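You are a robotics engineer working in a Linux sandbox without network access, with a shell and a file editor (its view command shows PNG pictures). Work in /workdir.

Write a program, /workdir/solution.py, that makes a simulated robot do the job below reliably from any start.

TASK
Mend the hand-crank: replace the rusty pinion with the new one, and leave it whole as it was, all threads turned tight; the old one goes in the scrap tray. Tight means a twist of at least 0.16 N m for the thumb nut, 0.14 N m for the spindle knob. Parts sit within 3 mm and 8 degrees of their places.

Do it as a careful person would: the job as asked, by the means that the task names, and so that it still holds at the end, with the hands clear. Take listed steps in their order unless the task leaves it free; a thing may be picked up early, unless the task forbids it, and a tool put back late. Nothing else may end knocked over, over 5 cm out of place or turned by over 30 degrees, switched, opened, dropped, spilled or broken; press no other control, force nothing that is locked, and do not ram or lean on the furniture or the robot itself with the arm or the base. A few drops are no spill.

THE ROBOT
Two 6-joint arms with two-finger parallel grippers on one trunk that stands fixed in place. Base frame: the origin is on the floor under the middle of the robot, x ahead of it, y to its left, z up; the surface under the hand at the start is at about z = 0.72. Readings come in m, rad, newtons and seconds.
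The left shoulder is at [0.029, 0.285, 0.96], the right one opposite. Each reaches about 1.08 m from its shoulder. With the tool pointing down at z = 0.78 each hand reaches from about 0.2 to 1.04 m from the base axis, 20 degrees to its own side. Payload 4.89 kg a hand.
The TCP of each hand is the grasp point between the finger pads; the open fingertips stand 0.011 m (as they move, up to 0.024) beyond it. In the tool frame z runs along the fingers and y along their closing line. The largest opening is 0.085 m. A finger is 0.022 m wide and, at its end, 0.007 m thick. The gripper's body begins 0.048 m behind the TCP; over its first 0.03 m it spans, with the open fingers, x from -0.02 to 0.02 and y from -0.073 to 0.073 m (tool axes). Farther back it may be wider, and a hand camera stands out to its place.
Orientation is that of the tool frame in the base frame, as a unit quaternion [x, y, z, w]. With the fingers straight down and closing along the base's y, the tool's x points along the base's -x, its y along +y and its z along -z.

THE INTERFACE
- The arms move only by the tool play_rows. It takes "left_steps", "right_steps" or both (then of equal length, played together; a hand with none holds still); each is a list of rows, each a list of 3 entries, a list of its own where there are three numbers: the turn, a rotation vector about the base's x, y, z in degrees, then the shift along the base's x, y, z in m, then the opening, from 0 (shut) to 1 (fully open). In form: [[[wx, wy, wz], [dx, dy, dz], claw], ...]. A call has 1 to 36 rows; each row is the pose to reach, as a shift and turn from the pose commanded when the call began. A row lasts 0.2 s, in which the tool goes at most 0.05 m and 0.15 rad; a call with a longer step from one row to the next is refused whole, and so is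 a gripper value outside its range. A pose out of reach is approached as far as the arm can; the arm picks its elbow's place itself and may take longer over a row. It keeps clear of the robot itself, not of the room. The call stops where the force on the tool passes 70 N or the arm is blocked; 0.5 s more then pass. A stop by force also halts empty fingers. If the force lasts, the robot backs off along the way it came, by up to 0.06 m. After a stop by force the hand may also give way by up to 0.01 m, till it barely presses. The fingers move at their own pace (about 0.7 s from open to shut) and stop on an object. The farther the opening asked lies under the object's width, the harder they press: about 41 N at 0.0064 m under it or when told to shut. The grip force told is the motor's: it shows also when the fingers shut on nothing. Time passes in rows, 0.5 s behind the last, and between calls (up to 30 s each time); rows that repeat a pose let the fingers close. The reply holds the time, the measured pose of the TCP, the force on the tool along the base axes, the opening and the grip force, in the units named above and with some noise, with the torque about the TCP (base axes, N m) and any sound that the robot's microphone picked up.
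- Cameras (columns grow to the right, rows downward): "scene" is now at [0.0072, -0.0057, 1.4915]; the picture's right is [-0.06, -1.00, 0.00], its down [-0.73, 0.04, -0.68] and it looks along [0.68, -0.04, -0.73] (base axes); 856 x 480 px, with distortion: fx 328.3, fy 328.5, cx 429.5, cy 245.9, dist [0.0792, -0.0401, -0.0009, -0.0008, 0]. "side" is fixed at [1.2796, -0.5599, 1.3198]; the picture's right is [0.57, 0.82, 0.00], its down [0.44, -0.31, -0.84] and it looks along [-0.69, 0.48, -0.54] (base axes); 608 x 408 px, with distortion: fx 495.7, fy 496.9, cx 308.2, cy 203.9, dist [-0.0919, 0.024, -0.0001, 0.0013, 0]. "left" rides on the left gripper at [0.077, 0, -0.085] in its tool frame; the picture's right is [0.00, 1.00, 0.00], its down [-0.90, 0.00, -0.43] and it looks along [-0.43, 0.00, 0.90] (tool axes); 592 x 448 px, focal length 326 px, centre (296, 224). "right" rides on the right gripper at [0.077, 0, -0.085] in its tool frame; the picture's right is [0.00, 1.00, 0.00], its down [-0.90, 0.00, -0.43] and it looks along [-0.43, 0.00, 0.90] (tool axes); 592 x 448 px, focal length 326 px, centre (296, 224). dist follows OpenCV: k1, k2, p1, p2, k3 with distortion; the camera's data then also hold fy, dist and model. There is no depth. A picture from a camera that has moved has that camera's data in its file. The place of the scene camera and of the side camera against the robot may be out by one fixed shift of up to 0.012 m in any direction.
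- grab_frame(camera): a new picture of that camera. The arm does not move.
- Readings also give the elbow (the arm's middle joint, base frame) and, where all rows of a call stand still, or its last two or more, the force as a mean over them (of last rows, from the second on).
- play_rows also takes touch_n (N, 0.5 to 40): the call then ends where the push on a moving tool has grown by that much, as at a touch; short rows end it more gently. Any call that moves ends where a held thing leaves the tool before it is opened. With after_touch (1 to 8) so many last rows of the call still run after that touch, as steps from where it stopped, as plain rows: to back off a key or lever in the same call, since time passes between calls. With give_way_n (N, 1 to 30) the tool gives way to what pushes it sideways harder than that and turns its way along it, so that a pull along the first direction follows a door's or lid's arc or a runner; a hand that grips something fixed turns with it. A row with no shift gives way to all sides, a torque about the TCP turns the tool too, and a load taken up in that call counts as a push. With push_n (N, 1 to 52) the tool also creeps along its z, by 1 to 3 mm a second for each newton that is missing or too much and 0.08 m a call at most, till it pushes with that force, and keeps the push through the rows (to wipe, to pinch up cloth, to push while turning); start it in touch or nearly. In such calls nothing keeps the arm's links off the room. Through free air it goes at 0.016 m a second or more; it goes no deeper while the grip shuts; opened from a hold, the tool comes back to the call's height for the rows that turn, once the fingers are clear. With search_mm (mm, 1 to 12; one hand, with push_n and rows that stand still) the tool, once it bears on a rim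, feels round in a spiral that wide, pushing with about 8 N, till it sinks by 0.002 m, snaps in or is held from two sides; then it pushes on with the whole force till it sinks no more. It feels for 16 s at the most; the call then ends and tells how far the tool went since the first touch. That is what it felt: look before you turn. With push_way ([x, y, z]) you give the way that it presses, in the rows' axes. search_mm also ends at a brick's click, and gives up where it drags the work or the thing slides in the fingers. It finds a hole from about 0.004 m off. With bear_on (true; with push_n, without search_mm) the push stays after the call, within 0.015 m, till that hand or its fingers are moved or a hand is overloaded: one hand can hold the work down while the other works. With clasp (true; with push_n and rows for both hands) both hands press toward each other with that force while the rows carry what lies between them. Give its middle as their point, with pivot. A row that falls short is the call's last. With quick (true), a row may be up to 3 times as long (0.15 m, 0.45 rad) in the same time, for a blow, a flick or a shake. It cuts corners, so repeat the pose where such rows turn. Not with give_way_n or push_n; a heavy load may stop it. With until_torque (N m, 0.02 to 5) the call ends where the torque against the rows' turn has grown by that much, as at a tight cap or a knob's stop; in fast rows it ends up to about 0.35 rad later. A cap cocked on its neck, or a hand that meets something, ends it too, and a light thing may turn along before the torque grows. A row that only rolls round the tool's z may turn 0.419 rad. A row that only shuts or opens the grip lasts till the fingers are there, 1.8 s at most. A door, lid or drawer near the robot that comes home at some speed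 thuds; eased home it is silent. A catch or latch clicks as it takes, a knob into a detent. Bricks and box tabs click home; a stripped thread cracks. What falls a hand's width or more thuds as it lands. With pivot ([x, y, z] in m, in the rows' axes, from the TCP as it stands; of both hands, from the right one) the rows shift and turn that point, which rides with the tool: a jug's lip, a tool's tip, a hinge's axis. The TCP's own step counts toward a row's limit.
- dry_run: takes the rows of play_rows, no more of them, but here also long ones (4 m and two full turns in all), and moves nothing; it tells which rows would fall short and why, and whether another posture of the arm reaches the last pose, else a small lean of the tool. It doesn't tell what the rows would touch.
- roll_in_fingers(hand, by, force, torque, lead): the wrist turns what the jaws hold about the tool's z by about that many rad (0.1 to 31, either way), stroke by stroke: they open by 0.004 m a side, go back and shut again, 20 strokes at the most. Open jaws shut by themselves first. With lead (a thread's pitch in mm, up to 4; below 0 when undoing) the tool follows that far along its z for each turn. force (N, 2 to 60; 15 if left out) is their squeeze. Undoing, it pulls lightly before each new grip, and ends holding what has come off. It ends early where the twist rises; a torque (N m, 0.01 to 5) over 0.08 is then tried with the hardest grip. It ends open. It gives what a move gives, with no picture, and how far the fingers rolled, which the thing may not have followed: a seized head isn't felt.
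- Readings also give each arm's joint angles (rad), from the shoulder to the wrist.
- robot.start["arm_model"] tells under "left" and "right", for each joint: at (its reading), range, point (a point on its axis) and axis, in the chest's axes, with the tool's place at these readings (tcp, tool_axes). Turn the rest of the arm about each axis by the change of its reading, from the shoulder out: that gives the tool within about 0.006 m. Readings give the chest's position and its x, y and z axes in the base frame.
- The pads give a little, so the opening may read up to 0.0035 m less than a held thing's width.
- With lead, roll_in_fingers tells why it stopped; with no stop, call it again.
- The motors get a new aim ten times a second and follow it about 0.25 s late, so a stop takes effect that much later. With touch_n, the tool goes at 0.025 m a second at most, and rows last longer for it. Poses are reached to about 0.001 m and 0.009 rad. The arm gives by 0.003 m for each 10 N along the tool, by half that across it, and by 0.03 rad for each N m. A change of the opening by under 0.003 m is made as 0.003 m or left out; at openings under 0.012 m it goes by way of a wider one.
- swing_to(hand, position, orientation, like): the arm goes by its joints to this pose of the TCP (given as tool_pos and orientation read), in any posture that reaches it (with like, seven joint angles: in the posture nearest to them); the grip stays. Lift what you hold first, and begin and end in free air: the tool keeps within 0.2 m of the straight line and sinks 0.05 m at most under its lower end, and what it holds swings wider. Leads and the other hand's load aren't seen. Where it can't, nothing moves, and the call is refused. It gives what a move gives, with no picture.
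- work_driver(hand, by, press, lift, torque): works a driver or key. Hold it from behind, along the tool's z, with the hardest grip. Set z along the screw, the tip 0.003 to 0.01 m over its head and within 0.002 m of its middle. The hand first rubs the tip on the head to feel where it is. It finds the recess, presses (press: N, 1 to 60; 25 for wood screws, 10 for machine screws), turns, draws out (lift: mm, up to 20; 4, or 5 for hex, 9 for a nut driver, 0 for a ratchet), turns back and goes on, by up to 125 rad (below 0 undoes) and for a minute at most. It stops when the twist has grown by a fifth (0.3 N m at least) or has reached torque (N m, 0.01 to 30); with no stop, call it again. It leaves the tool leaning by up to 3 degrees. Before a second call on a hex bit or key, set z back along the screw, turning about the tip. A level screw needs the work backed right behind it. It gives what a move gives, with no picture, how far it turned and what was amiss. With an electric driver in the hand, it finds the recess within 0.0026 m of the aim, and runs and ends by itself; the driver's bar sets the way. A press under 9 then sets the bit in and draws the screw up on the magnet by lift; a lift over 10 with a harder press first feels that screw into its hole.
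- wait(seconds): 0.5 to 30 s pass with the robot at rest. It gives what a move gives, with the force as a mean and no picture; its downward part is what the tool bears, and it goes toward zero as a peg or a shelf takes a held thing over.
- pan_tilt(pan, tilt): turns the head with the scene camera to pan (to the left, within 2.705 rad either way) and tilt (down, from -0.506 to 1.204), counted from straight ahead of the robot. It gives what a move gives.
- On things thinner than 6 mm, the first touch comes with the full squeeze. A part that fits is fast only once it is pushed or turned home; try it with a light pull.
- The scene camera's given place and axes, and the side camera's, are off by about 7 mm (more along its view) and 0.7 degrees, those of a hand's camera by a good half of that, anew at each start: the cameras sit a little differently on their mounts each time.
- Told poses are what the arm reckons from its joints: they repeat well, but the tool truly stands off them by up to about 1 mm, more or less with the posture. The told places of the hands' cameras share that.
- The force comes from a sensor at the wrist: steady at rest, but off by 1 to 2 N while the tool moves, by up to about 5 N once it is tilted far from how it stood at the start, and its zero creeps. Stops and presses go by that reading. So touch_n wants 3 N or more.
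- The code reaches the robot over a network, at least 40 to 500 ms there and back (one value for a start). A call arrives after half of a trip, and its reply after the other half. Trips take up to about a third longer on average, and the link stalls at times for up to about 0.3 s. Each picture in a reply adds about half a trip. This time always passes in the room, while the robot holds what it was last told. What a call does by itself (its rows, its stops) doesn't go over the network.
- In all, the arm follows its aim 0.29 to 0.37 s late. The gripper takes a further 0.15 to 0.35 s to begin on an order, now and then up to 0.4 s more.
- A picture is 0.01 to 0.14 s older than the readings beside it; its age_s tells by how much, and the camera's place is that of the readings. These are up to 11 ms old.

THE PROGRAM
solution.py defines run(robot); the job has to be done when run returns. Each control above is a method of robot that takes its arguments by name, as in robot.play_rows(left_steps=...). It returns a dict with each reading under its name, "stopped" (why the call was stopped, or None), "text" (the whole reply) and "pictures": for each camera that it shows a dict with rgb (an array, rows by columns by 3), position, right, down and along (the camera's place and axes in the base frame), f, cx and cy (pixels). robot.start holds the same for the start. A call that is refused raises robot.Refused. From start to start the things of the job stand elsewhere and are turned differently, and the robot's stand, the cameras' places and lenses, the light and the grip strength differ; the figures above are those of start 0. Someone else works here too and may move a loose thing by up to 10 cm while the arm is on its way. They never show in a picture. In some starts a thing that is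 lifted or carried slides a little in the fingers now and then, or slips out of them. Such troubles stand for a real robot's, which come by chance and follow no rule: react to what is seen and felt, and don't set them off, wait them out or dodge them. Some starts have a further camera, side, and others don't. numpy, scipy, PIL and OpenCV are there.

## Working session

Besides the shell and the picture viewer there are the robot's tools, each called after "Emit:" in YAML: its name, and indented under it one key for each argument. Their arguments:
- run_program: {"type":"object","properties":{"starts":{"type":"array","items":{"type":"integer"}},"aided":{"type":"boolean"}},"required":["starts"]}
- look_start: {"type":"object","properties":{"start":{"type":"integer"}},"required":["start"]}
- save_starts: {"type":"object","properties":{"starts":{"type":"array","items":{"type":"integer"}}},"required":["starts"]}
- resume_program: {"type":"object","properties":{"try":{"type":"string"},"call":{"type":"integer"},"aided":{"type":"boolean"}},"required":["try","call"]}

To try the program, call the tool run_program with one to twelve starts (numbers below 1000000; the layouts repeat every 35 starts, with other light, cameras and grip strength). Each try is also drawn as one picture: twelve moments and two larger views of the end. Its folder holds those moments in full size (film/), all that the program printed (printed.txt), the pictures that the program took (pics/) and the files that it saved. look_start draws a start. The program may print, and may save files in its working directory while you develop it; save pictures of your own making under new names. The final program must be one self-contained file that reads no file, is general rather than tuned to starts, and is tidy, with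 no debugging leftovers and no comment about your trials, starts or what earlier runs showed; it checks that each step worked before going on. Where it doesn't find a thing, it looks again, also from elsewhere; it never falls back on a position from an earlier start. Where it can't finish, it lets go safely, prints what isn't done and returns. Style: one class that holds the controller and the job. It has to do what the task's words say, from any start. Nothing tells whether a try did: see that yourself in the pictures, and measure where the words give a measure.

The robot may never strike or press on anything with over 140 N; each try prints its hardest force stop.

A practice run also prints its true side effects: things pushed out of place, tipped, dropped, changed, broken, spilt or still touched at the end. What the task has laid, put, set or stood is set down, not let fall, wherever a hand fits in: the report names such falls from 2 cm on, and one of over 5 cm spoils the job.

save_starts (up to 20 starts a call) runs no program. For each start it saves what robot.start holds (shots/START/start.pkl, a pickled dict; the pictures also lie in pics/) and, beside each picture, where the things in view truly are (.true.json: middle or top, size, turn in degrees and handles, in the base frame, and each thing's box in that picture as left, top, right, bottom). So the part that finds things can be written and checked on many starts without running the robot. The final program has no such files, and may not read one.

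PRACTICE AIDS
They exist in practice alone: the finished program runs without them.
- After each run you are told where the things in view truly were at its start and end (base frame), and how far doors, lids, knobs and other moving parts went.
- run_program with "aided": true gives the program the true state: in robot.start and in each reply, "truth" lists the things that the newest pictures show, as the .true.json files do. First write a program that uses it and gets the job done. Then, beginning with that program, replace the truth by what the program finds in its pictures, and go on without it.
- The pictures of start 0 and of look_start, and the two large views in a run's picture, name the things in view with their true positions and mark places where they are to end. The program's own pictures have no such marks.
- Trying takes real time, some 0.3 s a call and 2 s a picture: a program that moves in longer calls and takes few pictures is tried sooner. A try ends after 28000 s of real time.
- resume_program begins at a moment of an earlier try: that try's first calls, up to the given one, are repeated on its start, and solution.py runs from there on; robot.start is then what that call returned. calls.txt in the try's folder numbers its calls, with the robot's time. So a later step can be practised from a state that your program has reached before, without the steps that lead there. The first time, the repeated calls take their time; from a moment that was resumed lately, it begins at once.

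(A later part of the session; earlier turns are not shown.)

```bash
cd /workdir && ls && wc -l src/*.py && cat build.sh && cat src/a_geom.py src/a_see.py
```

```text
__pycache__
build.sh
data
dev
dump.py
keep.sh
last.sh
m0.png
m1.png
m2.png
m3.png
mont.py
pics
runs
shots
sl.sh
solution.py
src
src_r20
src_r22
src_r23
src_r24
start0
truth.py
  179 src/a_geom.py
  208 src/a_see.py
   74 src/b_parts.py
   62 src/b_shapes.py
  240 src/c_move.py
  283 src/d_look.py
  492 src/e_job.py
 1538 total
#!/bin/bash
cd /workdir; cat src/a_geom.py src/a_see.py src/b_shapes.py src/b_parts.py src/c_move.py src/d_look.py src/e_job.py > solution.py
[ "$1" = dev ] && cat dev/spy.py >> solution.py
[ -n "$2" ] && cat $2 >> solution.py
python3 -m py_compile solution.py && wc -l solution.py
"""Mend the hand-crank: take it apart, swap the rusty pinion for the new one, build it up again."""
from itertools import product
from types import SimpleNamespace

import cv2
import numpy as np
from numpy.linalg import inv, norm
from scipy import ndimage
from scipy.optimize import least_squares
from scipy.spatial import ConvexHull, KDTree
from scipy.spatial.transform import Rotation

MM = 0.001
UP = np.array([0.0, 0.0, 1.0])


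# ---- Poses: 4 x 4 matrices, lengths in metres, angles in degrees ----

def shift(x=0.0, y=0.0, z=0.0):
    pose = np.eye(4)
    pose[:3, 3] = x, y, z
    return pose


def turn(x=0.0, y=0.0, z=0.0):
    pose = np.eye(4)
    pose[:3, :3] = cv2.Rodrigues(np.radians([x, y, z]))[0]
    return pose


def apply(pose, points):
    return np.asarray(points) @ pose[:3, :3].T + pose[:3, 3]


def turn_of(pose):
    return Rotation.from_matrix(pose[:3, :3]).as_rotvec(degrees=True)


def yaw_of(pose):
    return np.degrees(np.arctan2(pose[1, 0] - pose[0, 1], pose[0, 0] + pose[1, 1]))


def tilt_of(pose):
    return np.degrees(np.arccos(np.clip(pose[2, 2], -1, 1)))


def wrap(angle, period=360):
    return (angle + period / 2) % period - period / 2


def lean(towards, angle):
    """The turn that tips the vertical by angle towards a heading."""
    return turn(z=towards) @ turn(y=angle) @ turn(z=-towards)


def level_frame(way):
    """The turn whose y axis points a given way and whose z axis is as nearly up as it can be."""
    return turn(z=np.degrees(np.arctan2(-way[0], way[1]))) @ turn(x=np.degrees(np.arctan2(way[2], norm(way[:2]))))


def cheapest(options, surcharge):
    """Of (cost, option) pairs, the option whose cost and surcharge add up to the least."""
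    least, best = np.inf, None
    for cost, option in sorted(options, key=lambda pair: pair[0]):
        if cost >= least:
            break
        total = cost + surcharge(option)
        if total < least:
            least, best = total, option
    if best is None:
        raise RuntimeError(CRAMPED)
    return best


def lattice(reach, step, heights=(0.0,)):
    """Offsets that fill a disc, at each of the heights."""
    line = np.arange(-round(reach / step), round(reach / step) + 1) * step
    points = np.stack(np.meshgrid(line, line, heights), -1).reshape(-1, 3)
    return points[norm(points[:, :2], axis=1) <= reach + step / 2]


# ---- Shapes: the edges a camera can see and the convex solids that hide them ----
# Outlines run anticlockwise and are given in mm. Each edge sample holds its place, its
# direction, the normal of its face and, on a curved wall, the normal of the next face.

def circle(radius, x=0.0, y=0.0, corners=32):
    angles = np.arange(corners) * 2 * np.pi / corners
    return np.c_[np.cos(angles), np.sin(angles)] * radius + (x, y)


def box(x0, x1, y0, y1):
    return np.array([(x0, y0), (x1, y0), (x1, y1), (x0, y1)], float)


def hull(*outlines):
    points = np.vstack(outlines)
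    return points[ConvexHull(points).vertices]


def around(outline, count):
    return [outline @ turn(z=360 * i / count)[:2, :2].T for i in range(count)]


def tooth(*profile):
    """A gear tooth along x from its (radius, half width) pairs."""
    flank = np.array(profile, float)
    return np.vstack([flank * (1, -1), flank[::-1]])


def rim(outline, z, facing=1, step=1.5):
    """The border of a flat face."""
    sides = np.roll(outline, -1, 0) - outline
    lengths = norm(sides, axis=1)
    ends = np.cumsum(lengths)
    count = round(ends[-1] / step)
    way = (np.arange(count) + 0.5) * ends[-1] / count
    side = np.searchsorted(ends, way)
    edges = np.zeros((count, 4, 3))
    edges[:, 1, :2] = sides[side] / lengths[side, None]
    edges[:, 0, :2] = (outline[side] + edges[:, 1, :2] * (way - ends[side] + lengths[side])[:, None]) * MM
    edges[:, 0, 2], edges[:, 2, 2] = z * MM, facing
    return edges, []


def wall_normals(outline):
    sides = np.roll(outline, -1, 0) - outline
    return np.c_[sides[:, 1], -sides[:, 0], np.zeros(len(sides))] / norm(sides, axis=1)[:, None]


def solid(outline, low, high):
    """A convex prism that only hides what lies behind it, as planes with the inside below zero."""
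    normals = wall_normals(outline)
    walls = np.c_[normals, -np.sum(normals[:, :2] * outline, 1) * MM]
    return np.zeros((0, 4, 3)), [np.vstack([walls, (0, 0, 1, -high * MM), (0, 0, -1, low * MM)])]


def wall(outline, low, high, step=1.5):
    """A convex prism of which only the contour of its wall shows."""
    normals = wall_normals(outline)
    edges = [[(*corner * MM, z * MM), UP, normals[i], normals[i - 1]]
             for i, corner in enumerate(outline) for z in np.arange(low + step, high - step / 2, step)]
    return np.reshape(edges, (-1, 4, 3)), solid(outline, low, high)[1]


def ribs(outline, low, high):
    """Upright edges at the corners of an outline, which show from every side."""
    return wall(outline, low, high)[0] * np.array([1, 1, 0, 0])[:, None], []


def prism(outline, low, high, step=1.5):
    return join(wall(outline, low, high, step), rim(outline, high, 1, step), rim(outline, low, -1, step))


def join(*shapes):
    return np.concatenate([edges for edges, _ in shapes]), [planes for _, solids in shapes for planes in solids]


def moved(pose, shape):
    edges = shape[0] @ pose[:3, :3].T
    edges[:, 0] += pose[:3, 3]
    return edges, [planes @ inv(pose) for planes in shape[1]]


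def clearance(points, solids):
    """About how near the nearest of the points comes to any of the solids; below zero inside one."""
    return min((points @ planes[:, :3].T + planes[:, 3]).max(1).min() for planes in solids)


def hidden(points, eye, solids, margin):
    """Which points have one of the solids, grown by the margin, between them and the eye."""
    covered = np.zeros(len(points), bool)
    for planes in solids:
        outside = points @ planes[:, :3].T + planes[:, 3] - margin
        rate = (eye - points) @ planes[:, :3].T + 1e-12
        crossing = -outside / rate
        enters = np.where(rate < 0, crossing, 0).max(1, initial=0)
        covered |= enters < np.where(rate > 0, crossing, 1).min(1, initial=1)
    return covered


# ---- Matching shapes to pictures ----
# A play says how far a fit may move a pose along and about each of its own axes (mm, degrees).

FLAT = (5, 5, 0, 0, 0, 5)
FREE = (5, 5, 5, 15, 15, 10)


def make_view(shot, mount, screens):
    """A picture made ready for matching; screens are the solids that stand in front of the room."""
    rgb, focal, centre = shot['rgb'], shot['f'], np.array([shot['cx'], shot['cy']])
    if 'dist' in shot:
        lens, ideal = (np.array([[focal, 0, centre[0]], [0, fy, centre[1]], [0, 0, 1]]) for fy in (shot['fy'], focal))
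        rgb = cv2.undistort(rgb, lens, np.asarray(shot['dist']), None, ideal)
    camera = shift(*shot['position'])
    camera[:3, :3] = Rotation.from_matrix(np.c_[shot['right'], shot['down'], shot['along']]).as_matrix()
    lab = cv2.GaussianBlur(cv2.cvtColor(rgb.astype(np.float32) / 255, cv2.COLOR_RGB2Lab), (0, 0), 0.6)
    across, down = (cv2.Scharr(lab, -1, *axis) / 32 for axis in ((1, 0), (0, 1)))
    grain = np.dstack([(across ** 2 - down ** 2).sum(2), (2 * across * down).sum(2)])
    grain /= (across ** 2 + down ** 2).sum(2, keepdims=True) + 2
    return SimpleNamespace(rgb=rgb, lab=lab, grain=grain, focal=focal, centre=centre,
                           camera=camera @ mount, screens=screens)


def behind(view, shape):
    """A view with a shape, given in the base frame, counted among what hides the room."""
    return SimpleNamespace(**{**vars(view), 'screens': view.screens + shape[1]})


def sample(image, pixels):
    pixels = np.atleast_3d(pixels.T).T.astype(np.float32)
    return cv2.remap(image, pixels[..., 0], pixels[..., 1], cv2.INTER_LINEAR)


def project(view, points):
    """Pixels of points in the base frame, and which of them the picture shows."""
    seen = apply(inv(view.camera), points)
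    pixels = view.centre + view.focal * seen[:, :2] / np.maximum(seen[:, 2:], MM)
    inside = (pixels > 3).all(1) & (pixels < np.array(view.lab.shape[1::-1]) - 4).all(1)
    return pixels, inside & ~hidden(points, view.camera[:3, 3], view.screens, 1.5 * MM)


def cast(view, pixels, height):
    """Where the rays through pixels meet a level plane."""
    rays = np.c_[(pixels - view.centre) / view.focal, np.ones(len(pixels))] @ view.camera[:3, :3].T
    return view.camera[:3, 3] + rays * (height - view.camera[2, 3]) / np.minimum(rays[:, 2:], -0.01)


def cast_all(view, height):
    rows, columns = view.lab.shape[:2]
    return cast(view, np.mgrid[:columns, :rows].T.reshape(-1, 2), height).reshape(rows, columns, 3)


def facing_edges(view, shape, pose, most=None):
    """The edges of a shape that it does not hide itself, in the base frame, with their weights.

    Edges seen end on count for less, as do those in the shade of upright walls."""
    edges, solids = shape
    eye = apply(inv(pose), view.camera[:3, 3])
    face, next_face = (np.einsum('ij,ij->i', edges[:, i], eye - edges[:, 0]) for i in (2, 3))
    edges = edges[face * next_face <= 0]
    edges = edges[::len(edges) // most + 1] if most else edges
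    edges = edges[~hidden(edges[:, 0], eye, solids, -0.15 * MM)]
    rays = edges[:, 0] - eye
    end_on = np.sum(rays * edges[:, 1], 1) / norm(rays, axis=1)
    shaded = (edges[:, 2] @ pose[2, :3] < -0.7) | (np.abs(edges[:, 1] @ pose[2, :3]) > 0.9)
    return apply(pose, edges[:, 0]), edges[:, 1] @ pose[:3, :3].T, np.where(shaded, 0.3, 1) * np.sqrt(1 - end_on ** 2)


def edge_pixels(view, points, directions):
    """Edge samples as the camera has them: place, pixel and the unit normal in the picture."""
    seen = apply(inv(view.camera), points)
    directions = directions @ view.camera[:3, :3]
    flat = seen[:, :2] / np.maximum(seen[:, 2:], MM)
    normals = (directions[:, :2] - flat * directions[:, 2:])[:, ::-1] * (-1, 1)
    return seen, view.centre + view.focal * flat, normals / (norm(normals, axis=1, keepdims=True) + 1e-9)


def grain_of(normals):
    """The grain that edges with these normals give a picture: opposite for edges that cross."""
    across, down = normals.T
    return np.c_[across ** 2 - down ** 2, 2 * across * down]


def telling(grain, weights):
    """A shape's weighted grain, less most of what a single straight edge would give too."""
    return weights[:, None] * (grain - 0.8 * weights @ grain / max(weights.sum(), 1))


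def match(views, shape, pose, share):
    """How well the views bear out a shape at a pose, of which this share must show: 0 by chance, 1 at best."""
    total = shown = whole = 0
    for view in views:
        points, directions, weights = facing_edges(view, shape, pose)
        _, pixels, normals = edge_pixels(view, points, directions)
        wanted = telling(grain_of(normals), weights * project(view, points)[1])
        whole += weights.sum()
        shown += np.sum(grain_of(normals) * wanted)
        total += np.sum(sample(view.grain, pixels)[0] * wanted)
    return total / max(shown, share * whole)


def scan(views, shape, poses, offsets, step):
    """Each pose at its best offset, the likeliest first."""
    middle = offsets.mean(0)
    scores = np.zeros((len(poses), len(offsets)))
    for view in views:
        blur = 0.4 * step * view.focal / norm(poses[0][:3, 3] + middle - view.camera[:3, 3])
        grain = cv2.GaussianBlur(view.grain, (0, 0), blur)
        moves = np.float32((offsets - middle) @ view.camera[:3, :3]).T[:, :, None]
        for pose, score in zip(poses, scores):
            points, directions, weights = facing_edges(view, shape, shift(*middle) @ pose, 200)
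            seen, _, normals = edge_pixels(view, points, directions)
            x, y, depth = moves + np.float32(seen).T[:, None]
            scale = float(view.focal) / np.maximum(depth, MM)
            found = cv2.remap(grain, x * scale + float(view.centre[0]), y * scale + float(view.centre[1]),
                              cv2.INTER_LINEAR)
            wanted = telling(grain_of(normals), weights)
            score += found.reshape(len(offsets), -1) @ np.float32(wanted).ravel() / np.sum(grain_of(normals) * wanted)
    return [shift(*offsets[scores[i].argmax()]) @ poses[i] for i in np.argsort(-scores.max(1))]


def nearest_edges(view, pixels, normals, reach):
    """How far along each normal the picture has its edge (pixels), and how sure that edge is."""
    steps = np.arange(-reach - 1.5, reach + 1.6, 0.5)
    lines = pixels[:, None] + normals[:, None] * steps[:, None]
    aside = normals[:, None, ::-1] * (0.8, -0.8)
    colour = sum(sample(view.lab, lines + k * aside) for k in (-1, 0, 1)) / 3
    change = norm(colour[:, 4:] + colour[:, 3:-1] - colour[:, 1:-3] - colour[:, :-4], axis=2) / 3
    steps, around_peak = steps[3:-3], np.stack([change[:, :-2], change[:, 1:-1], change[:, 2:]])
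    before, peak, after = around_peak
    appeal = ((peak >= before) & (peak > after)) * peak / (peak + 6) * np.exp(-(steps / reach) ** 2)
    best = appeal.argmax(1)
    before, peak, after = around_peak[:, np.arange(len(best)), best]
    fine = 0.25 * np.clip((after - before) / (2 * peak - before - after + 1e-6), -1, 1)
    return steps[best] + fine, (appeal.max(1) > 0) * peak ** 2 / (peak ** 2 + 9)


def fit(views, shape, pose, play, reaches=(4, 3, 3, 2, 2), camera_play=(0,) * 6):
    """Draw a shape onto the edges in the views; with camera_play the views' camera is moved too."""
    scale = np.r_[play, camera_play] * np.tile(np.repeat([MM, np.pi / 180], 3), 2)
    gone = np.zeros(12)
    for reach in reaches:
        stiffness, pull = np.eye(12), -gone
        for view in views:
            points, directions, weights = facing_edges(view, shape, pose)
            seen, pixels, normals = edge_pixels(view, points, directions)
            miss, sure = nearest_edges(view, pixels, normals, reach)
            weights = weights * project(view, points)[1] * sure / (1 + (miss / (0.45 * reach)) ** 2)
            depth = np.maximum(seen[:, 2:], MM)
            slope = view.focal / depth * np.c_[normals, -np.sum(normals * seen[:, :2] / depth, 1)]
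            own = slope @ view.camera[:3, :3].T @ pose[:3, :3]
            rows = np.c_[own, np.cross(apply(inv(pose), points), own), -slope, -np.cross(seen, slope)] * scale
            stiffness += rows.T @ (rows * weights[:, None])
            pull = pull + rows.T @ (weights * miss)
        change = np.linalg.solve(stiffness, pull)
        gone += change
        thing, camera = (shift(*part[:3]) @ turn(*np.degrees(part[3:])) for part in np.split(change * scale, 2))
        pose = pose @ thing
        for view in views:
            view.camera = view.camera @ camera
    return pose


def locate(views, shape, poses, offsets, step, play, share=0.3):
    """The best fit that can be had from any of the poses at any of the offsets, and its match."""
    nudge = np.degrees(step / 2 / norm(shape[0][:, 0, :2], axis=1).max()) * (play[5] > 0)
    found = []
    for pose in scan(views, shape, poses, offsets, step)[:6]:
        near = [pose @ turn(z=angle) for angle in {-nudge, 0, nudge}]
        pose = fit(views, shape, scan(views, shape, near, lattice(step, step / 4), step / 3)[0], play)
        found.append((pose, match(views, shape, pose, share)))
    return max(found, key=lambda entry: entry[1])


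def discover(views, shape, middle, turns, places, step, likeness=1):
    """As locate, for a shape that is free every way: with its middle near one of the places, in any of the turns.

    likeness is how often it looks much the same in a full turn about its axis."""
    points = shape[0][:, 0]
    nudges = np.vstack([np.zeros(3), np.eye(3), -np.eye(3)]) * np.degrees(1 / norm(points - middle, axis=1).max())
    found = []
    for pose in scan(views, shape, [lying @ shift(*-middle) for lying in turns], places, step)[:10]:
        for size in step * np.array([1, 0.7, 0.5, 0.35]):
            near = [pose @ shift(*middle) @ turn(*size * nudge) @ shift(*-middle) for nudge in nudges]
            pose = scan(views, shape, near, lattice(size, size / 2, np.linspace(-size, size, 5)), size)[0]
        spun = [pose @ turn(z=360 * i / likeness) for i in range(likeness)]
        pose = fit(views, shape, scan(views, shape, spun, np.zeros((1, 3)), step / 2)[0], FREE)
        found.append((pose, match(views, shape, pose, 0.3)))
    return max(found, key=lambda entry: entry[1])


def greenness(lab):
    return -lab[..., 1] / (lab[..., 0] + 16)


def blobs(mask):
    """The middles of a mask's patches that are thick enough to be a part and are no strip, the most clear-cut first."""
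    mask = cv2.morphologyEx(mask.astype(np.uint8), cv2.MORPH_CLOSE, np.ones((3, 3)))
    depth = cv2.GaussianBlur(cv2.distanceTransform(np.pad(mask[1:-1, 1:-1], 1), cv2.DIST_L2, 5), (0, 0), 1.5)
    peaks = (depth > 3.8) & (depth == ndimage.maximum_filter(depth, 21))
    found = []
    for y, x in np.argwhere(peaks[18:-18, 18:-18]) + 18:
        ring = sample(depth, circle(1.5 * depth[y, x] + 6, x, y))[0] / depth[y, x]
        ridge = np.minimum(ring, np.roll(ring, len(ring) // 2)).max()
        if ridge < 0.65 and all(np.hypot(x - other[1], y - other[2]) > 10 for other in found):
            found.append((ridge, x, y))
    return np.reshape(sorted(found), (-1, 3))[:, 1:]
```

```bash
cd /workdir && cat src/b_shapes.py src/b_parts.py src/c_move.py
```

```text
def fingers(gap):
    """The two fingers in the hand's frame: origin at the TCP, z up the tool, closing along y."""
    inner, tip = gap / 2 / MM, -tip_length(gap) / MM
    finger = join(solid(box(-11, 11, inner, inner + 8), tip, tip + 38),
                  solid(box(-10, 10, inner, inner + 15), tip + 6, tip + 45),
                  solid(box(-19, 19, inner * 0.8, inner + 45), tip + 38, 70))
    return join(finger, moved(turn(z=180), finger))


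def tip_length(gap):
    """How far the fingertips stand beyond the TCP."""
    return np.interp(gap, [0.028, 0.042, 0.060, 0.078, 0.085], [0.0240, 0.0222, 0.0189, 0.0136, 0.0108])


def fingertips(gap):
    return np.array([(x, y * (gap / 2 + 0.008), -tip_length(gap)) for x in (-0.011, 0.011) for y in (-1, 1)])


def open_round(width):
    """The opening with which the fingers go round a part."""
    return min(width + 0.012, WIDE_OPEN)


def peg(radius, x, low, high):
    return join(solid(circle(radius, x), low, high), rim(circle(radius, x), high))


# ---- The things of the job: each frame lies in the thing's underside, on its bore if it has one ----

SPINDLE, PIN, STUD, PETALS = -13, 35, 71, 14
BOARD_SIZE = np.array([0.350, 0.145])
BOARD = join(rim(box(-350, 350, -145, 145), 0, step=10), rim(box(-342, 342, -137, 137), 0, step=10))
LEAFLET_SHEET = shift(z=-0.007) @ turn(x=60)
LEAFLET = moved(LEAFLET_SHEET, rim(box(-210, 210, 0, 306), 0, step=10))
TRAY_ROOM = np.array([0.046, 0.034, 0.022])
TRAY = join(rim(box(-55, 55, -42.5, 42.5), 22, step=3), rim(box(-52, 52, -39.5, 39.5), 22, step=6),
            rim(box(-55, 55, -42.5, 42.5), 0, step=3), solid(box(-55, 55, -42.5, 42.5), 0, 4),
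            *[solid(wall, 0, 22) for wall in around(box(52, 55, -42.5, 42.5), 2) + around(box(-55, 55, 39.5, 42.5), 2)])
BASE = prism(box(-92.7, 92.7, -59.7, 59.7), 0, 10, 2)
PLATE = join(BASE, rim(hull(circle(46, SPINDLE), circle(20, 36)), 15.2, step=3),
             peg(2.9, SPINDLE, 10, 84), peg(2.8, PIN, 10, 38.4),
             *[join(solid(circle(6, x), 10, 42), peg(2.1, x, 42, 55)) for x in (-STUD, STUD)])
GEAR = join(rim(np.vstack(around(tooth((33, 1.9), (35.7, 1.6), (37.8, 0.8)), 36)), 10),
            solid(circle(35), 0, 10), peg(10, 0, 10, 41.5), peg(6.9, 0, 41.5, 58))
PINION_TEETH = around(tooth((8.4, 1.45), (11.6, 1.45), (13.8, 0.65)), 12)
PINION = join(prism(circle(8.2), 9, 23, 1), solid(circle(8.4), 0, 10), rim(circle(4.3), 22.7, step=1), rim(circle(4.3), 0, -1, 1),
              rim(np.vstack(PINION_TEETH), 10, step=1), rim(np.vstack(PINION_TEETH), 0, -1, 1),
              ribs(circle(13.8, corners=12), 0, 10), *[solid(outline, 0, 10) for outline in PINION_TEETH])
COVER = join(prism(hull(circle(43.5), circle(19, PIN - SPINDLE)), 0, 28.8, 3),
             *[rim(petal, 29, step=2) for petal in around(circle(np.array([5.5, 2.65]), 26.5), PETALS)],
             *[rim(circle(radius), 29, step=4) for radius in (10.5, 14.6, 16.3, 36.6, 38.4)],
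             *[peg(9.5, x - SPINDLE, 25, 28) for x in (-STUD, STUD)],
             solid(box(-STUD - SPINDLE, STUD - SPINDLE, -7.5, 7.5), 25, 28.5))
ARM = join(prism(circle(15.1), 0, 7.6), prism(circle(13.1), 7, 16.2), rim(circle(7.7), 16.2), rim(circle(7.7), 0, -1),
           prism(hull(circle(8.8), circle(6.8, 0, 67)), 0.3, 6.9),
           wall(circle(6.5, 0, 66), 7, 20), wall(circle(8.5, 0, 66), 24, 42), rim(circle(8.5, 0, 66), 42, step=3))
KNOB = join(prism(circle(13.3), 0, 9.8, 3), rim(circle(13.3), 0, -1, 0.7), rim(circle(4), 0, -1, 1),
            solid(circle(10.8), 9.8, 14.7), rim(circle(10.8), 14.7, step=1))
NUT = join(prism(circle(11.15), 3, 11.9, 1), rim(circle(3.6), 11.9, step=1),
           solid(circle(6.5), 0, 3), rim(circle(6.5), 0, -1, 1), rim(circle(3.6), 0, -1, 1))


def part(shape, seat, entry, grip, width, sides, **special):
    """What there is to know of a part.

    seat: its pose on the plate; entry, snug, guided: how far over the seat it meets its pin, the fit gets close,
    and it finds its own way; slack: by how much to turn it when it does not go in; grip: the hand's pose on it;
    aside: where the fingers come down before they slide round it; width: between the fingers; sides: the ways
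    round to hold it; pinches: middle, width (mm) and axis of the places to take it by when it has fallen, without
    an axis where it is round;
    pitch: of its thread (mm); hue: its colour's angles in the Lab plane; contrast: how well its edges show."""
    points = shape[0][:, 0]
    plain = dict(snug=entry, guided=0.002, slack=0, aside=np.zeros(3), pinches=(), pitch=0, hue=None, contrast=1.2)
    return SimpleNamespace(shape=shape, seat=seat, entry=entry, grip=grip, width=width, sides=sides, points=points,
                           middle=(points.min(0) + points.max(0)) / 2, keyed='slack' in special, **{**plain, **special})


def pinion(hue, contrast):
    return part(PINION, shift(PIN * MM, 0, 0.016) @ turn(z=15), 0.023, shift(z=0.037) @ turn(z=22.5), 0.0165, 8,
                guided=0.0075, slack=9, pinches=(((0, 0, 5), 27, None), ((0, 0, 18), 16.5, None), ((0, 0, 11.5), 23, 2)),
                hue=hue, contrast=contrast)


def nut(x):
    return part(NUT, shift(x * MM, 0, 0.0448), 0.009, shift(z=0.026), 0.023, 8,
                pinches=(((0, 0, 7.5), 23, None), ((0, 0, 6), 12, 2)), pitch=1.0, hue=BRASS)


def ways_to_lie(piece):
    """The turns a part can come to rest in: upright, upside down, on its side, and leaning on something."""
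    yaws = range(0, 360, 12)
    spins = yaws if piece.sides == 1 else (0, 10, 20) if piece.keyed else (0,)
    return ([turn(z=spin) for spin in spins],
            [turn(y=180) @ turn(z=spin) for spin in spins],
            [turn(z=yaw) @ turn(y=tip) @ turn(z=spin) for yaw in yaws for tip in (90, 110)
             for spin in ((-7, 187) if piece.sides == 1 else spins)],
            [lean(towards, tip) @ turn(z=spin) for tip, apart in ((15, 60), (30, 30), (45, 20))
             for towards in range(0, 360, apart) for spin in spins])


BRASS, RUST = (62, 115), (20, 62)
PARTS = {
    'knob': part(KNOB, shift(SPINDLE * MM, 0, 0.0745), 0.0075, shift(z=0.026), 0.0285, 8,
                 pinches=(((0, 0, 5), 28, None), ((0, 0, 7.4), 15, 2)), pitch=1.25, contrast=0.85),
    'crank arm': part(ARM, shift(SPINDLE * MM, 0, 0.058), 0.026, shift(0, 0.033, 0.025) @ turn(z=90), 0.017, 1,
                      snug=0.017, slack=4.5,
                      pinches=(((0, 66, 34), 18, None), ((0, 0, 8), 30, None), ((0, 33, 4), 17, 0), ((0, 43, 4), 16, 0))),
    'rear nut': nut(-STUD),
    'front nut': nut(STUD),
    'cover': part(COVER, shift(SPINDLE * MM, 0, 0.016), 0.042, shift(0.0245, 0, 0.023), 0.082, 1,
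                  snug=0.018, guided=0.011, slack=1, aside=np.array([0.006, 0, 0])),
    'rusty pinion': pinion(RUST, 0.65),
    'new pinion': pinion(BRASS, 1.0),
}
SHAPES = {'plate': PLATE, 'gear': GEAR, 'tray': TRAY, **{name: PARTS[name].shape for name in PARTS}}
OVER_THE_PINION = ('knob', 'crank arm', 'rear nut', 'front nut', 'cover')
ARM_SAG = turn(x=-6)            # how the crank arm hangs on its hub while the knob is off
TIGHT, BREAK_LOOSE = 0.3, 0.5   # N m
SURE, CERTAIN = 0.38, 0.55      # matches that count as seen, and that end a search

# ---- The robot ----

OUTWARD = {'left': 1, 'right': -1}
ARM_LENGTH, WRIST, WRIST_BACK, WRIST_ASIDE, LINK_RADIUS = 0.817, 0.242, 0.100, 0.134, 0.055
CAMERA = np.array([-0.077, 0.0, 0.085])
WIDE_OPEN = 0.085
PARK = np.array([0.45, 0.48, 1.12])
TABLE_HEIGHT, BOARD_HEIGHT = 0.72, 0.007
HOVER = 0.045
TURN_STEP = 0.5
FEELING_ROUND = ((0, 0, 0), (0, 0, 0), (1, 0, 0), (0, 1, 0), (-1, 0, 0), (0, -1, 0), (0, 0, 1), (0, 0, -1),
                 (1, 1, 0), (-1, 1, 0), (-1, -1, 0), (1, -1, 0), (0, 0, 2), (0, 0, -2), (0, 0, 0))
TRIES = 15
CRAMPED = 'the hand has no room or reach there'


class CrankMender:
    """Sees the crank and its parts, moves one arm among them and does the repair.

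    A step that goes wrong raises RuntimeError and is begun again from what can then be seen."""

    def __init__(self, robot):
        self.robot = robot
        self.state = robot.start
        self.side = 'right'
        chest = np.array(robot.start['chest position'])
        self.shoulder = {side: chest + robot.start['arm_model'][side]['point'][0] for side in OUTWARD}
        self.opening = {side: WIDE_OPEN for side in OUTWARD}
        self.mount = {}         # how each camera truly sits, against its told place
        self.board = shift(z=TABLE_HEIGHT + BOARD_HEIGHT)
        self.leaflet = (0, BOARD_SIZE[1] + 0.045)
        self.surroundings = np.zeros((0, 3))
        self.lookout = {}       # where the crank and the tray were last seen from
        self.before = None      # the board as it looked before the current step
        self.at = {}            # loose things, in the base frame
        self.mounted = {}       # parts on the crank, in the plate's frame
        self.lost = {}          # parts that have to be found again, and where they last were
        self.held = None
        self.in_hand = np.eye(4)
        self.held_width = 0.0
        self.refuge = None      # a free spot for the part that the current step handles
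        self.failed = []        # hand poses that did not work out
        self.trouble = None     # what went wrong in the current step

    # ---- What is known ----

    def reading(self, name):
        return self.state[f'{self.side}_{name}']

    @property
    def hand(self):
        """The working hand's pose, with z up the tool and the camera on the -x side."""
        pose = shift(*self.reading('tool_pos'))
        pose[:3, :3] = Rotation.from_quat(self.reading('orientation')).as_matrix()
        return pose @ turn(y=180)

    @property
    def other_side(self):
        return 'left' if self.side == 'right' else 'right'

    @property
    def felt(self):
        return self.board[2, 3]

    def pose_of(self, name):
        if name == self.held:
            return self.hand @ self.in_hand
        return self.at['plate'] @ self.mounted[name] if name in self.mounted else self.at[name]

    def forget(self, name):
        for places in (self.at, self.mounted, self.lost):
            places.pop(name, None)
        self.held = None if self.held == name else self.held

    def note(self, name, pose):
        """Count a part as lying at a pose: on the crank if that is on its pin, else loose."""
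        self.forget(name)
        on_plate = inv(self.at['plate']) @ pose
        off = inv(PARTS[name].seat) @ on_plate
        if norm(off[:2, 3]) < 0.004 and off[2, 3] > -0.004 and tilt_of(off) < 25:
            self.mounted[name] = on_plate
        else:
            self.at[name] = pose

    def lose(self, name, why):
        place = apply(self.pose_of(name), PARTS[name].middle)
        self.forget(name)
        self.lost[name] = place
        raise RuntimeError(f'the {name} {why}')

    def things(self, *without):
        """All known things that are not in the hand, as one shape in the base frame."""
        return join(moved(self.board, BOARD), *[moved(self.pose_of(name), SHAPES[name])
                                                for name in (*self.at, *self.mounted) if name not in without])

    def crank(self):
        return join(PLATE, *[moved(seat, SHAPES[name]) for name, seat in self.mounted.items()])

    def on_crank(self, name):
        """The shape of one piece of the crank, with the other pieces in its way."""
        others = self.things(name, *(set(self.at) - {'plate'}))
        return SHAPES[name][0], SHAPES[name][1] + moved(inv(self.pose_of(name)), others)[1]

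    # ---- Choosing poses ----

    def posture(self, hand, side=None):
        """The arm's heading, its wrist's roll, its spare reach and the middles of its outer links."""
        side = side or self.side
        wrist = apply(hand, WRIST * UP)
        way = wrist - self.shoulder[side]
        heading = np.arctan2(way[1], way[0]) + OUTWARD[side] * np.arcsin(WRIST_ASIDE / max(norm(way[:2]), 0.2))
        left = np.array([-np.sin(heading), np.cos(heading), 0])
        link = np.cross(left, hand[:3, 2])
        knuckle = wrist - WRIST_BACK * link / norm(link)
        cuff = knuckle + OUTWARD[side] * WRIST_ASIDE * left
        back = self.shoulder[side] - cuff
        links = [wrist, knuckle, (knuckle + cuff) / 2, cuff + OUTWARD[side] * 0.02 * left,
                 cuff + 0.1 * back, cuff + 0.2 * back]
        return SimpleNamespace(heading=np.degrees(heading), spare=ARM_LENGTH - norm(back), links=np.array(links),
                               roll=np.degrees(np.arctan2(-link @ hand[:3, 1], link @ hand[:3, 0])))

    def strain(self, hand, gap, obstacles):
        """0 for a pose that suits the arm, more as room or reach get short, infinite where they fail."""
        arm = self.posture(hand)
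        spare = min(arm.spare, self.posture(shift(z=HOVER) @ hand).spare)
        if spare < 0.006 or abs(arm.roll) > 165:
            return np.inf
        tip = -tip_length(gap)
        finger = np.array([(-0.006, 0.004, 0.005, 0.005), (0.006, 0.004, 0.005, 0.005), (0, 0.006, 0.022, 0.011),
                           (0, 0.012, 0.055, 0.020)]) + (0, gap / 2, tip, 0)
        balls = np.vstack([finger, finger * (1, -1, 1, 1), (0, 0, 0.088, 0.04), (0, 0, 0.16, 0.045), (*CAMERA, 0.03)])
        middles = np.vstack([apply(hand, balls[:, :3]), arm.links])
        radii = np.r_[balls[:, 3], [LINK_RADIUS] * len(arm.links)]
        over_table = np.where(radii > 0.015, middles[:, 2] - self.felt, 1)
        room = np.min(np.minimum(obstacles.query(middles)[0], over_table) - radii)
        if room < 0:
            return np.inf
        tried = sum(np.sum(np.abs(np.diag(inv(other) @ hand)[1:3]) > 0.94)
                    for other in self.failed if norm((hand - other)[:3, 3]) < 0.025)
        return 0.3 * (arm.roll / 180) ** 2 + max(1 - spare / 0.025, 0) + max(1 - room / 0.012, 0) + tried

    def obstacles(self, *without):
        return KDTree(np.vstack([self.things(*without)[0][len(BOARD[0]):, 0], self.surroundings, -UP]))

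    def choose(self, options, gap, *without):
        """Of (cost, hand pose) options, the pose whose cost and strain add up to the least."""
        obstacles = self.obstacles(*without)
        return cheapest(options, lambda hand: self.strain(hand, gap, obstacles))

    def within_reach(self, hand, spare=0.005):
        """A hand pose drawn towards the shoulder as far as the arm needs."""
        arm = self.posture(hand)
        return shift(*apply(turn(z=arm.heading), (min(arm.spare - spare, 0), 0, 0))) @ hand

    # ---- Moving ----

    def call(self, control, **arguments):
        """Use a control and tell why it stopped, if it did."""
        self.state = getattr(self.robot, control)(**arguments)
        stopped = self.state['stopped'] or ''
        if self.held and ('left the tool' in stopped or self.reading('finger_gap') < 0.006):
            self.lose(self.held, 'has slipped out of the fingers')
        return stopped

    def play(self, rows, **options):
        claw = min(self.opening[self.side] / WIDE_OPEN, 1)
        steps = [[list(map(float, spin)), list(map(float, way)), float(claw)] for spin, way in rows]
        return self.call('play_rows', **{f'{self.side}_steps': steps}, **options)

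    def set_gap(self, gap):
        self.opening[self.side] = gap
        self.play([(np.zeros(3), np.zeros(3))])

    def rows_to(self, goal, step):
        """The straight way to a pose, in whole steps of the arm's, bent where it would lead out of reach.

        The wrist turns the way that stays in its range. Of a long turn only the first part is told."""
        start = self.hand
        first, last = self.posture(start), self.posture(goal)
        swing = (last.heading + wrap(yaw_of(goal) - last.heading)) - (first.heading + wrap(yaw_of(start) - first.heading))
        tip = np.round(turn_of(goal @ turn(z=-swing) @ inv(start)) / TURN_STEP) * TURN_STEP
        swing, way = round(swing / TURN_STEP) * TURN_STEP, np.round((goal - start)[:3, 3] / MM) * MM
        count = int(max(norm(way) / step, (abs(swing) + norm(tip)) / 8)) + 1
        shares = np.arange(1, count + 1) / count
        rows = []
        for share in shares[shares * abs(swing) < 160][:32]:
            pose = turn(*share * tip) @ start @ turn(z=share * swing)
            pose[:3, 3] = start[:3, 3] + share * way
            if share < 1:
                pose = self.within_reach(pose, min(first.spare, last.spare, 0.012) - 0.002)
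            rows.append((turn_of(pose @ inv(start)), (pose - start)[:3, 3]))
        return rows, len(rows) == count

    def glide(self, goal, step=0.04, rest=0, **options):
        """Move straight to a pose; with options that may stop the move, tell whether they did."""
        for _ in range(5):
            rows, whole = self.rows_to(goal, step)
            stopped = self.play(rows + rows[-1:] * rest, **options)
            if stopped and not options:
                raise RuntimeError(f'the arm was stopped: {stopped}')
            if stopped or whole:
                return stopped
        raise RuntimeError('the arm does not get where it is sent')

    def settle(self, goal):
        """Come to rest and take out what error is left."""
        self.call('wait', seconds=0.5)
        self.glide(goal, 0.004, rest=2)

    def feel(self, goal, step=0.0012, beyond=0.0):
        """Go down to a pose until something is touched; tell how far above the pose that was."""
        short = np.inf
        for force in (4, 6, 7, 8):
            stopped = self.glide(shift(z=-beyond) @ goal, step, touch_n=force)
            before, short = short, self.hand[2, 3] - goal[2, 3]
            if not stopped or short < 0.0015 or before - short < MM:
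                break
            self.glide(shift(z=0.003) @ self.hand)
        return short

    def droop(self):
        """How much lower than thought the held part may hang, going by how far the fingers have closed since."""
        return np.clip(4 * (self.held_width - self.reading('finger_gap') - MM), 0, 0.06) if self.held else 0.0

    def load(self):
        """The points of the fingertips and of the held part, in the hand's frame."""
        tips = fingertips(self.reading('finger_gap'))
        return np.vstack([tips, apply(self.in_hand, PARTS[self.held].points)]) if self.held else tips

    def travel(self, goal):
        """Rise clear of what lies on the way, cross over and come down to a pose in free air."""
        start, load = self.hand, self.load()
        points = self.things()[0][:, 0]
        path = KDTree(np.linspace(start[:2, 3], goal[:2, 3], 40))
        below = points[path.query(points[:, :2])[0] < norm(load[:, :2], axis=1).max() + 0.025, 2]
        lowest = min((load @ pose[2, :3]).min() for pose in (start, goal))
        height = below.max(initial=self.felt + 0.018) + 0.012 - lowest
        above, across = (self.within_reach(shift(z=height - pose[2, 3]) @ pose) if pose[2, 3] < height else pose
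                         for pose in (start, goal))
        for stage in (above, above, across, goal):
            stage = shift(z=self.droop()) @ stage
            if not np.allclose(start, stage):
                self.glide(stage, 0.015 if self.held else 0.04)
            if norm((self.hand - stage)[:3, 3]) > 0.01:
                raise RuntimeError('the arm does not get where it is sent')
            start = stage

    def rise(self, height=HOVER):
        self.glide(shift(z=height) @ self.hand, 0.008)

    def park(self):
        """Take the arm up and out to its own side."""
        self.glide(shift(z=max(PARK[2] - self.hand[2, 3], 0)) @ self.hand)
        self.glide(shift(*PARK * (1, OUTWARD[self.side], 1)))
```

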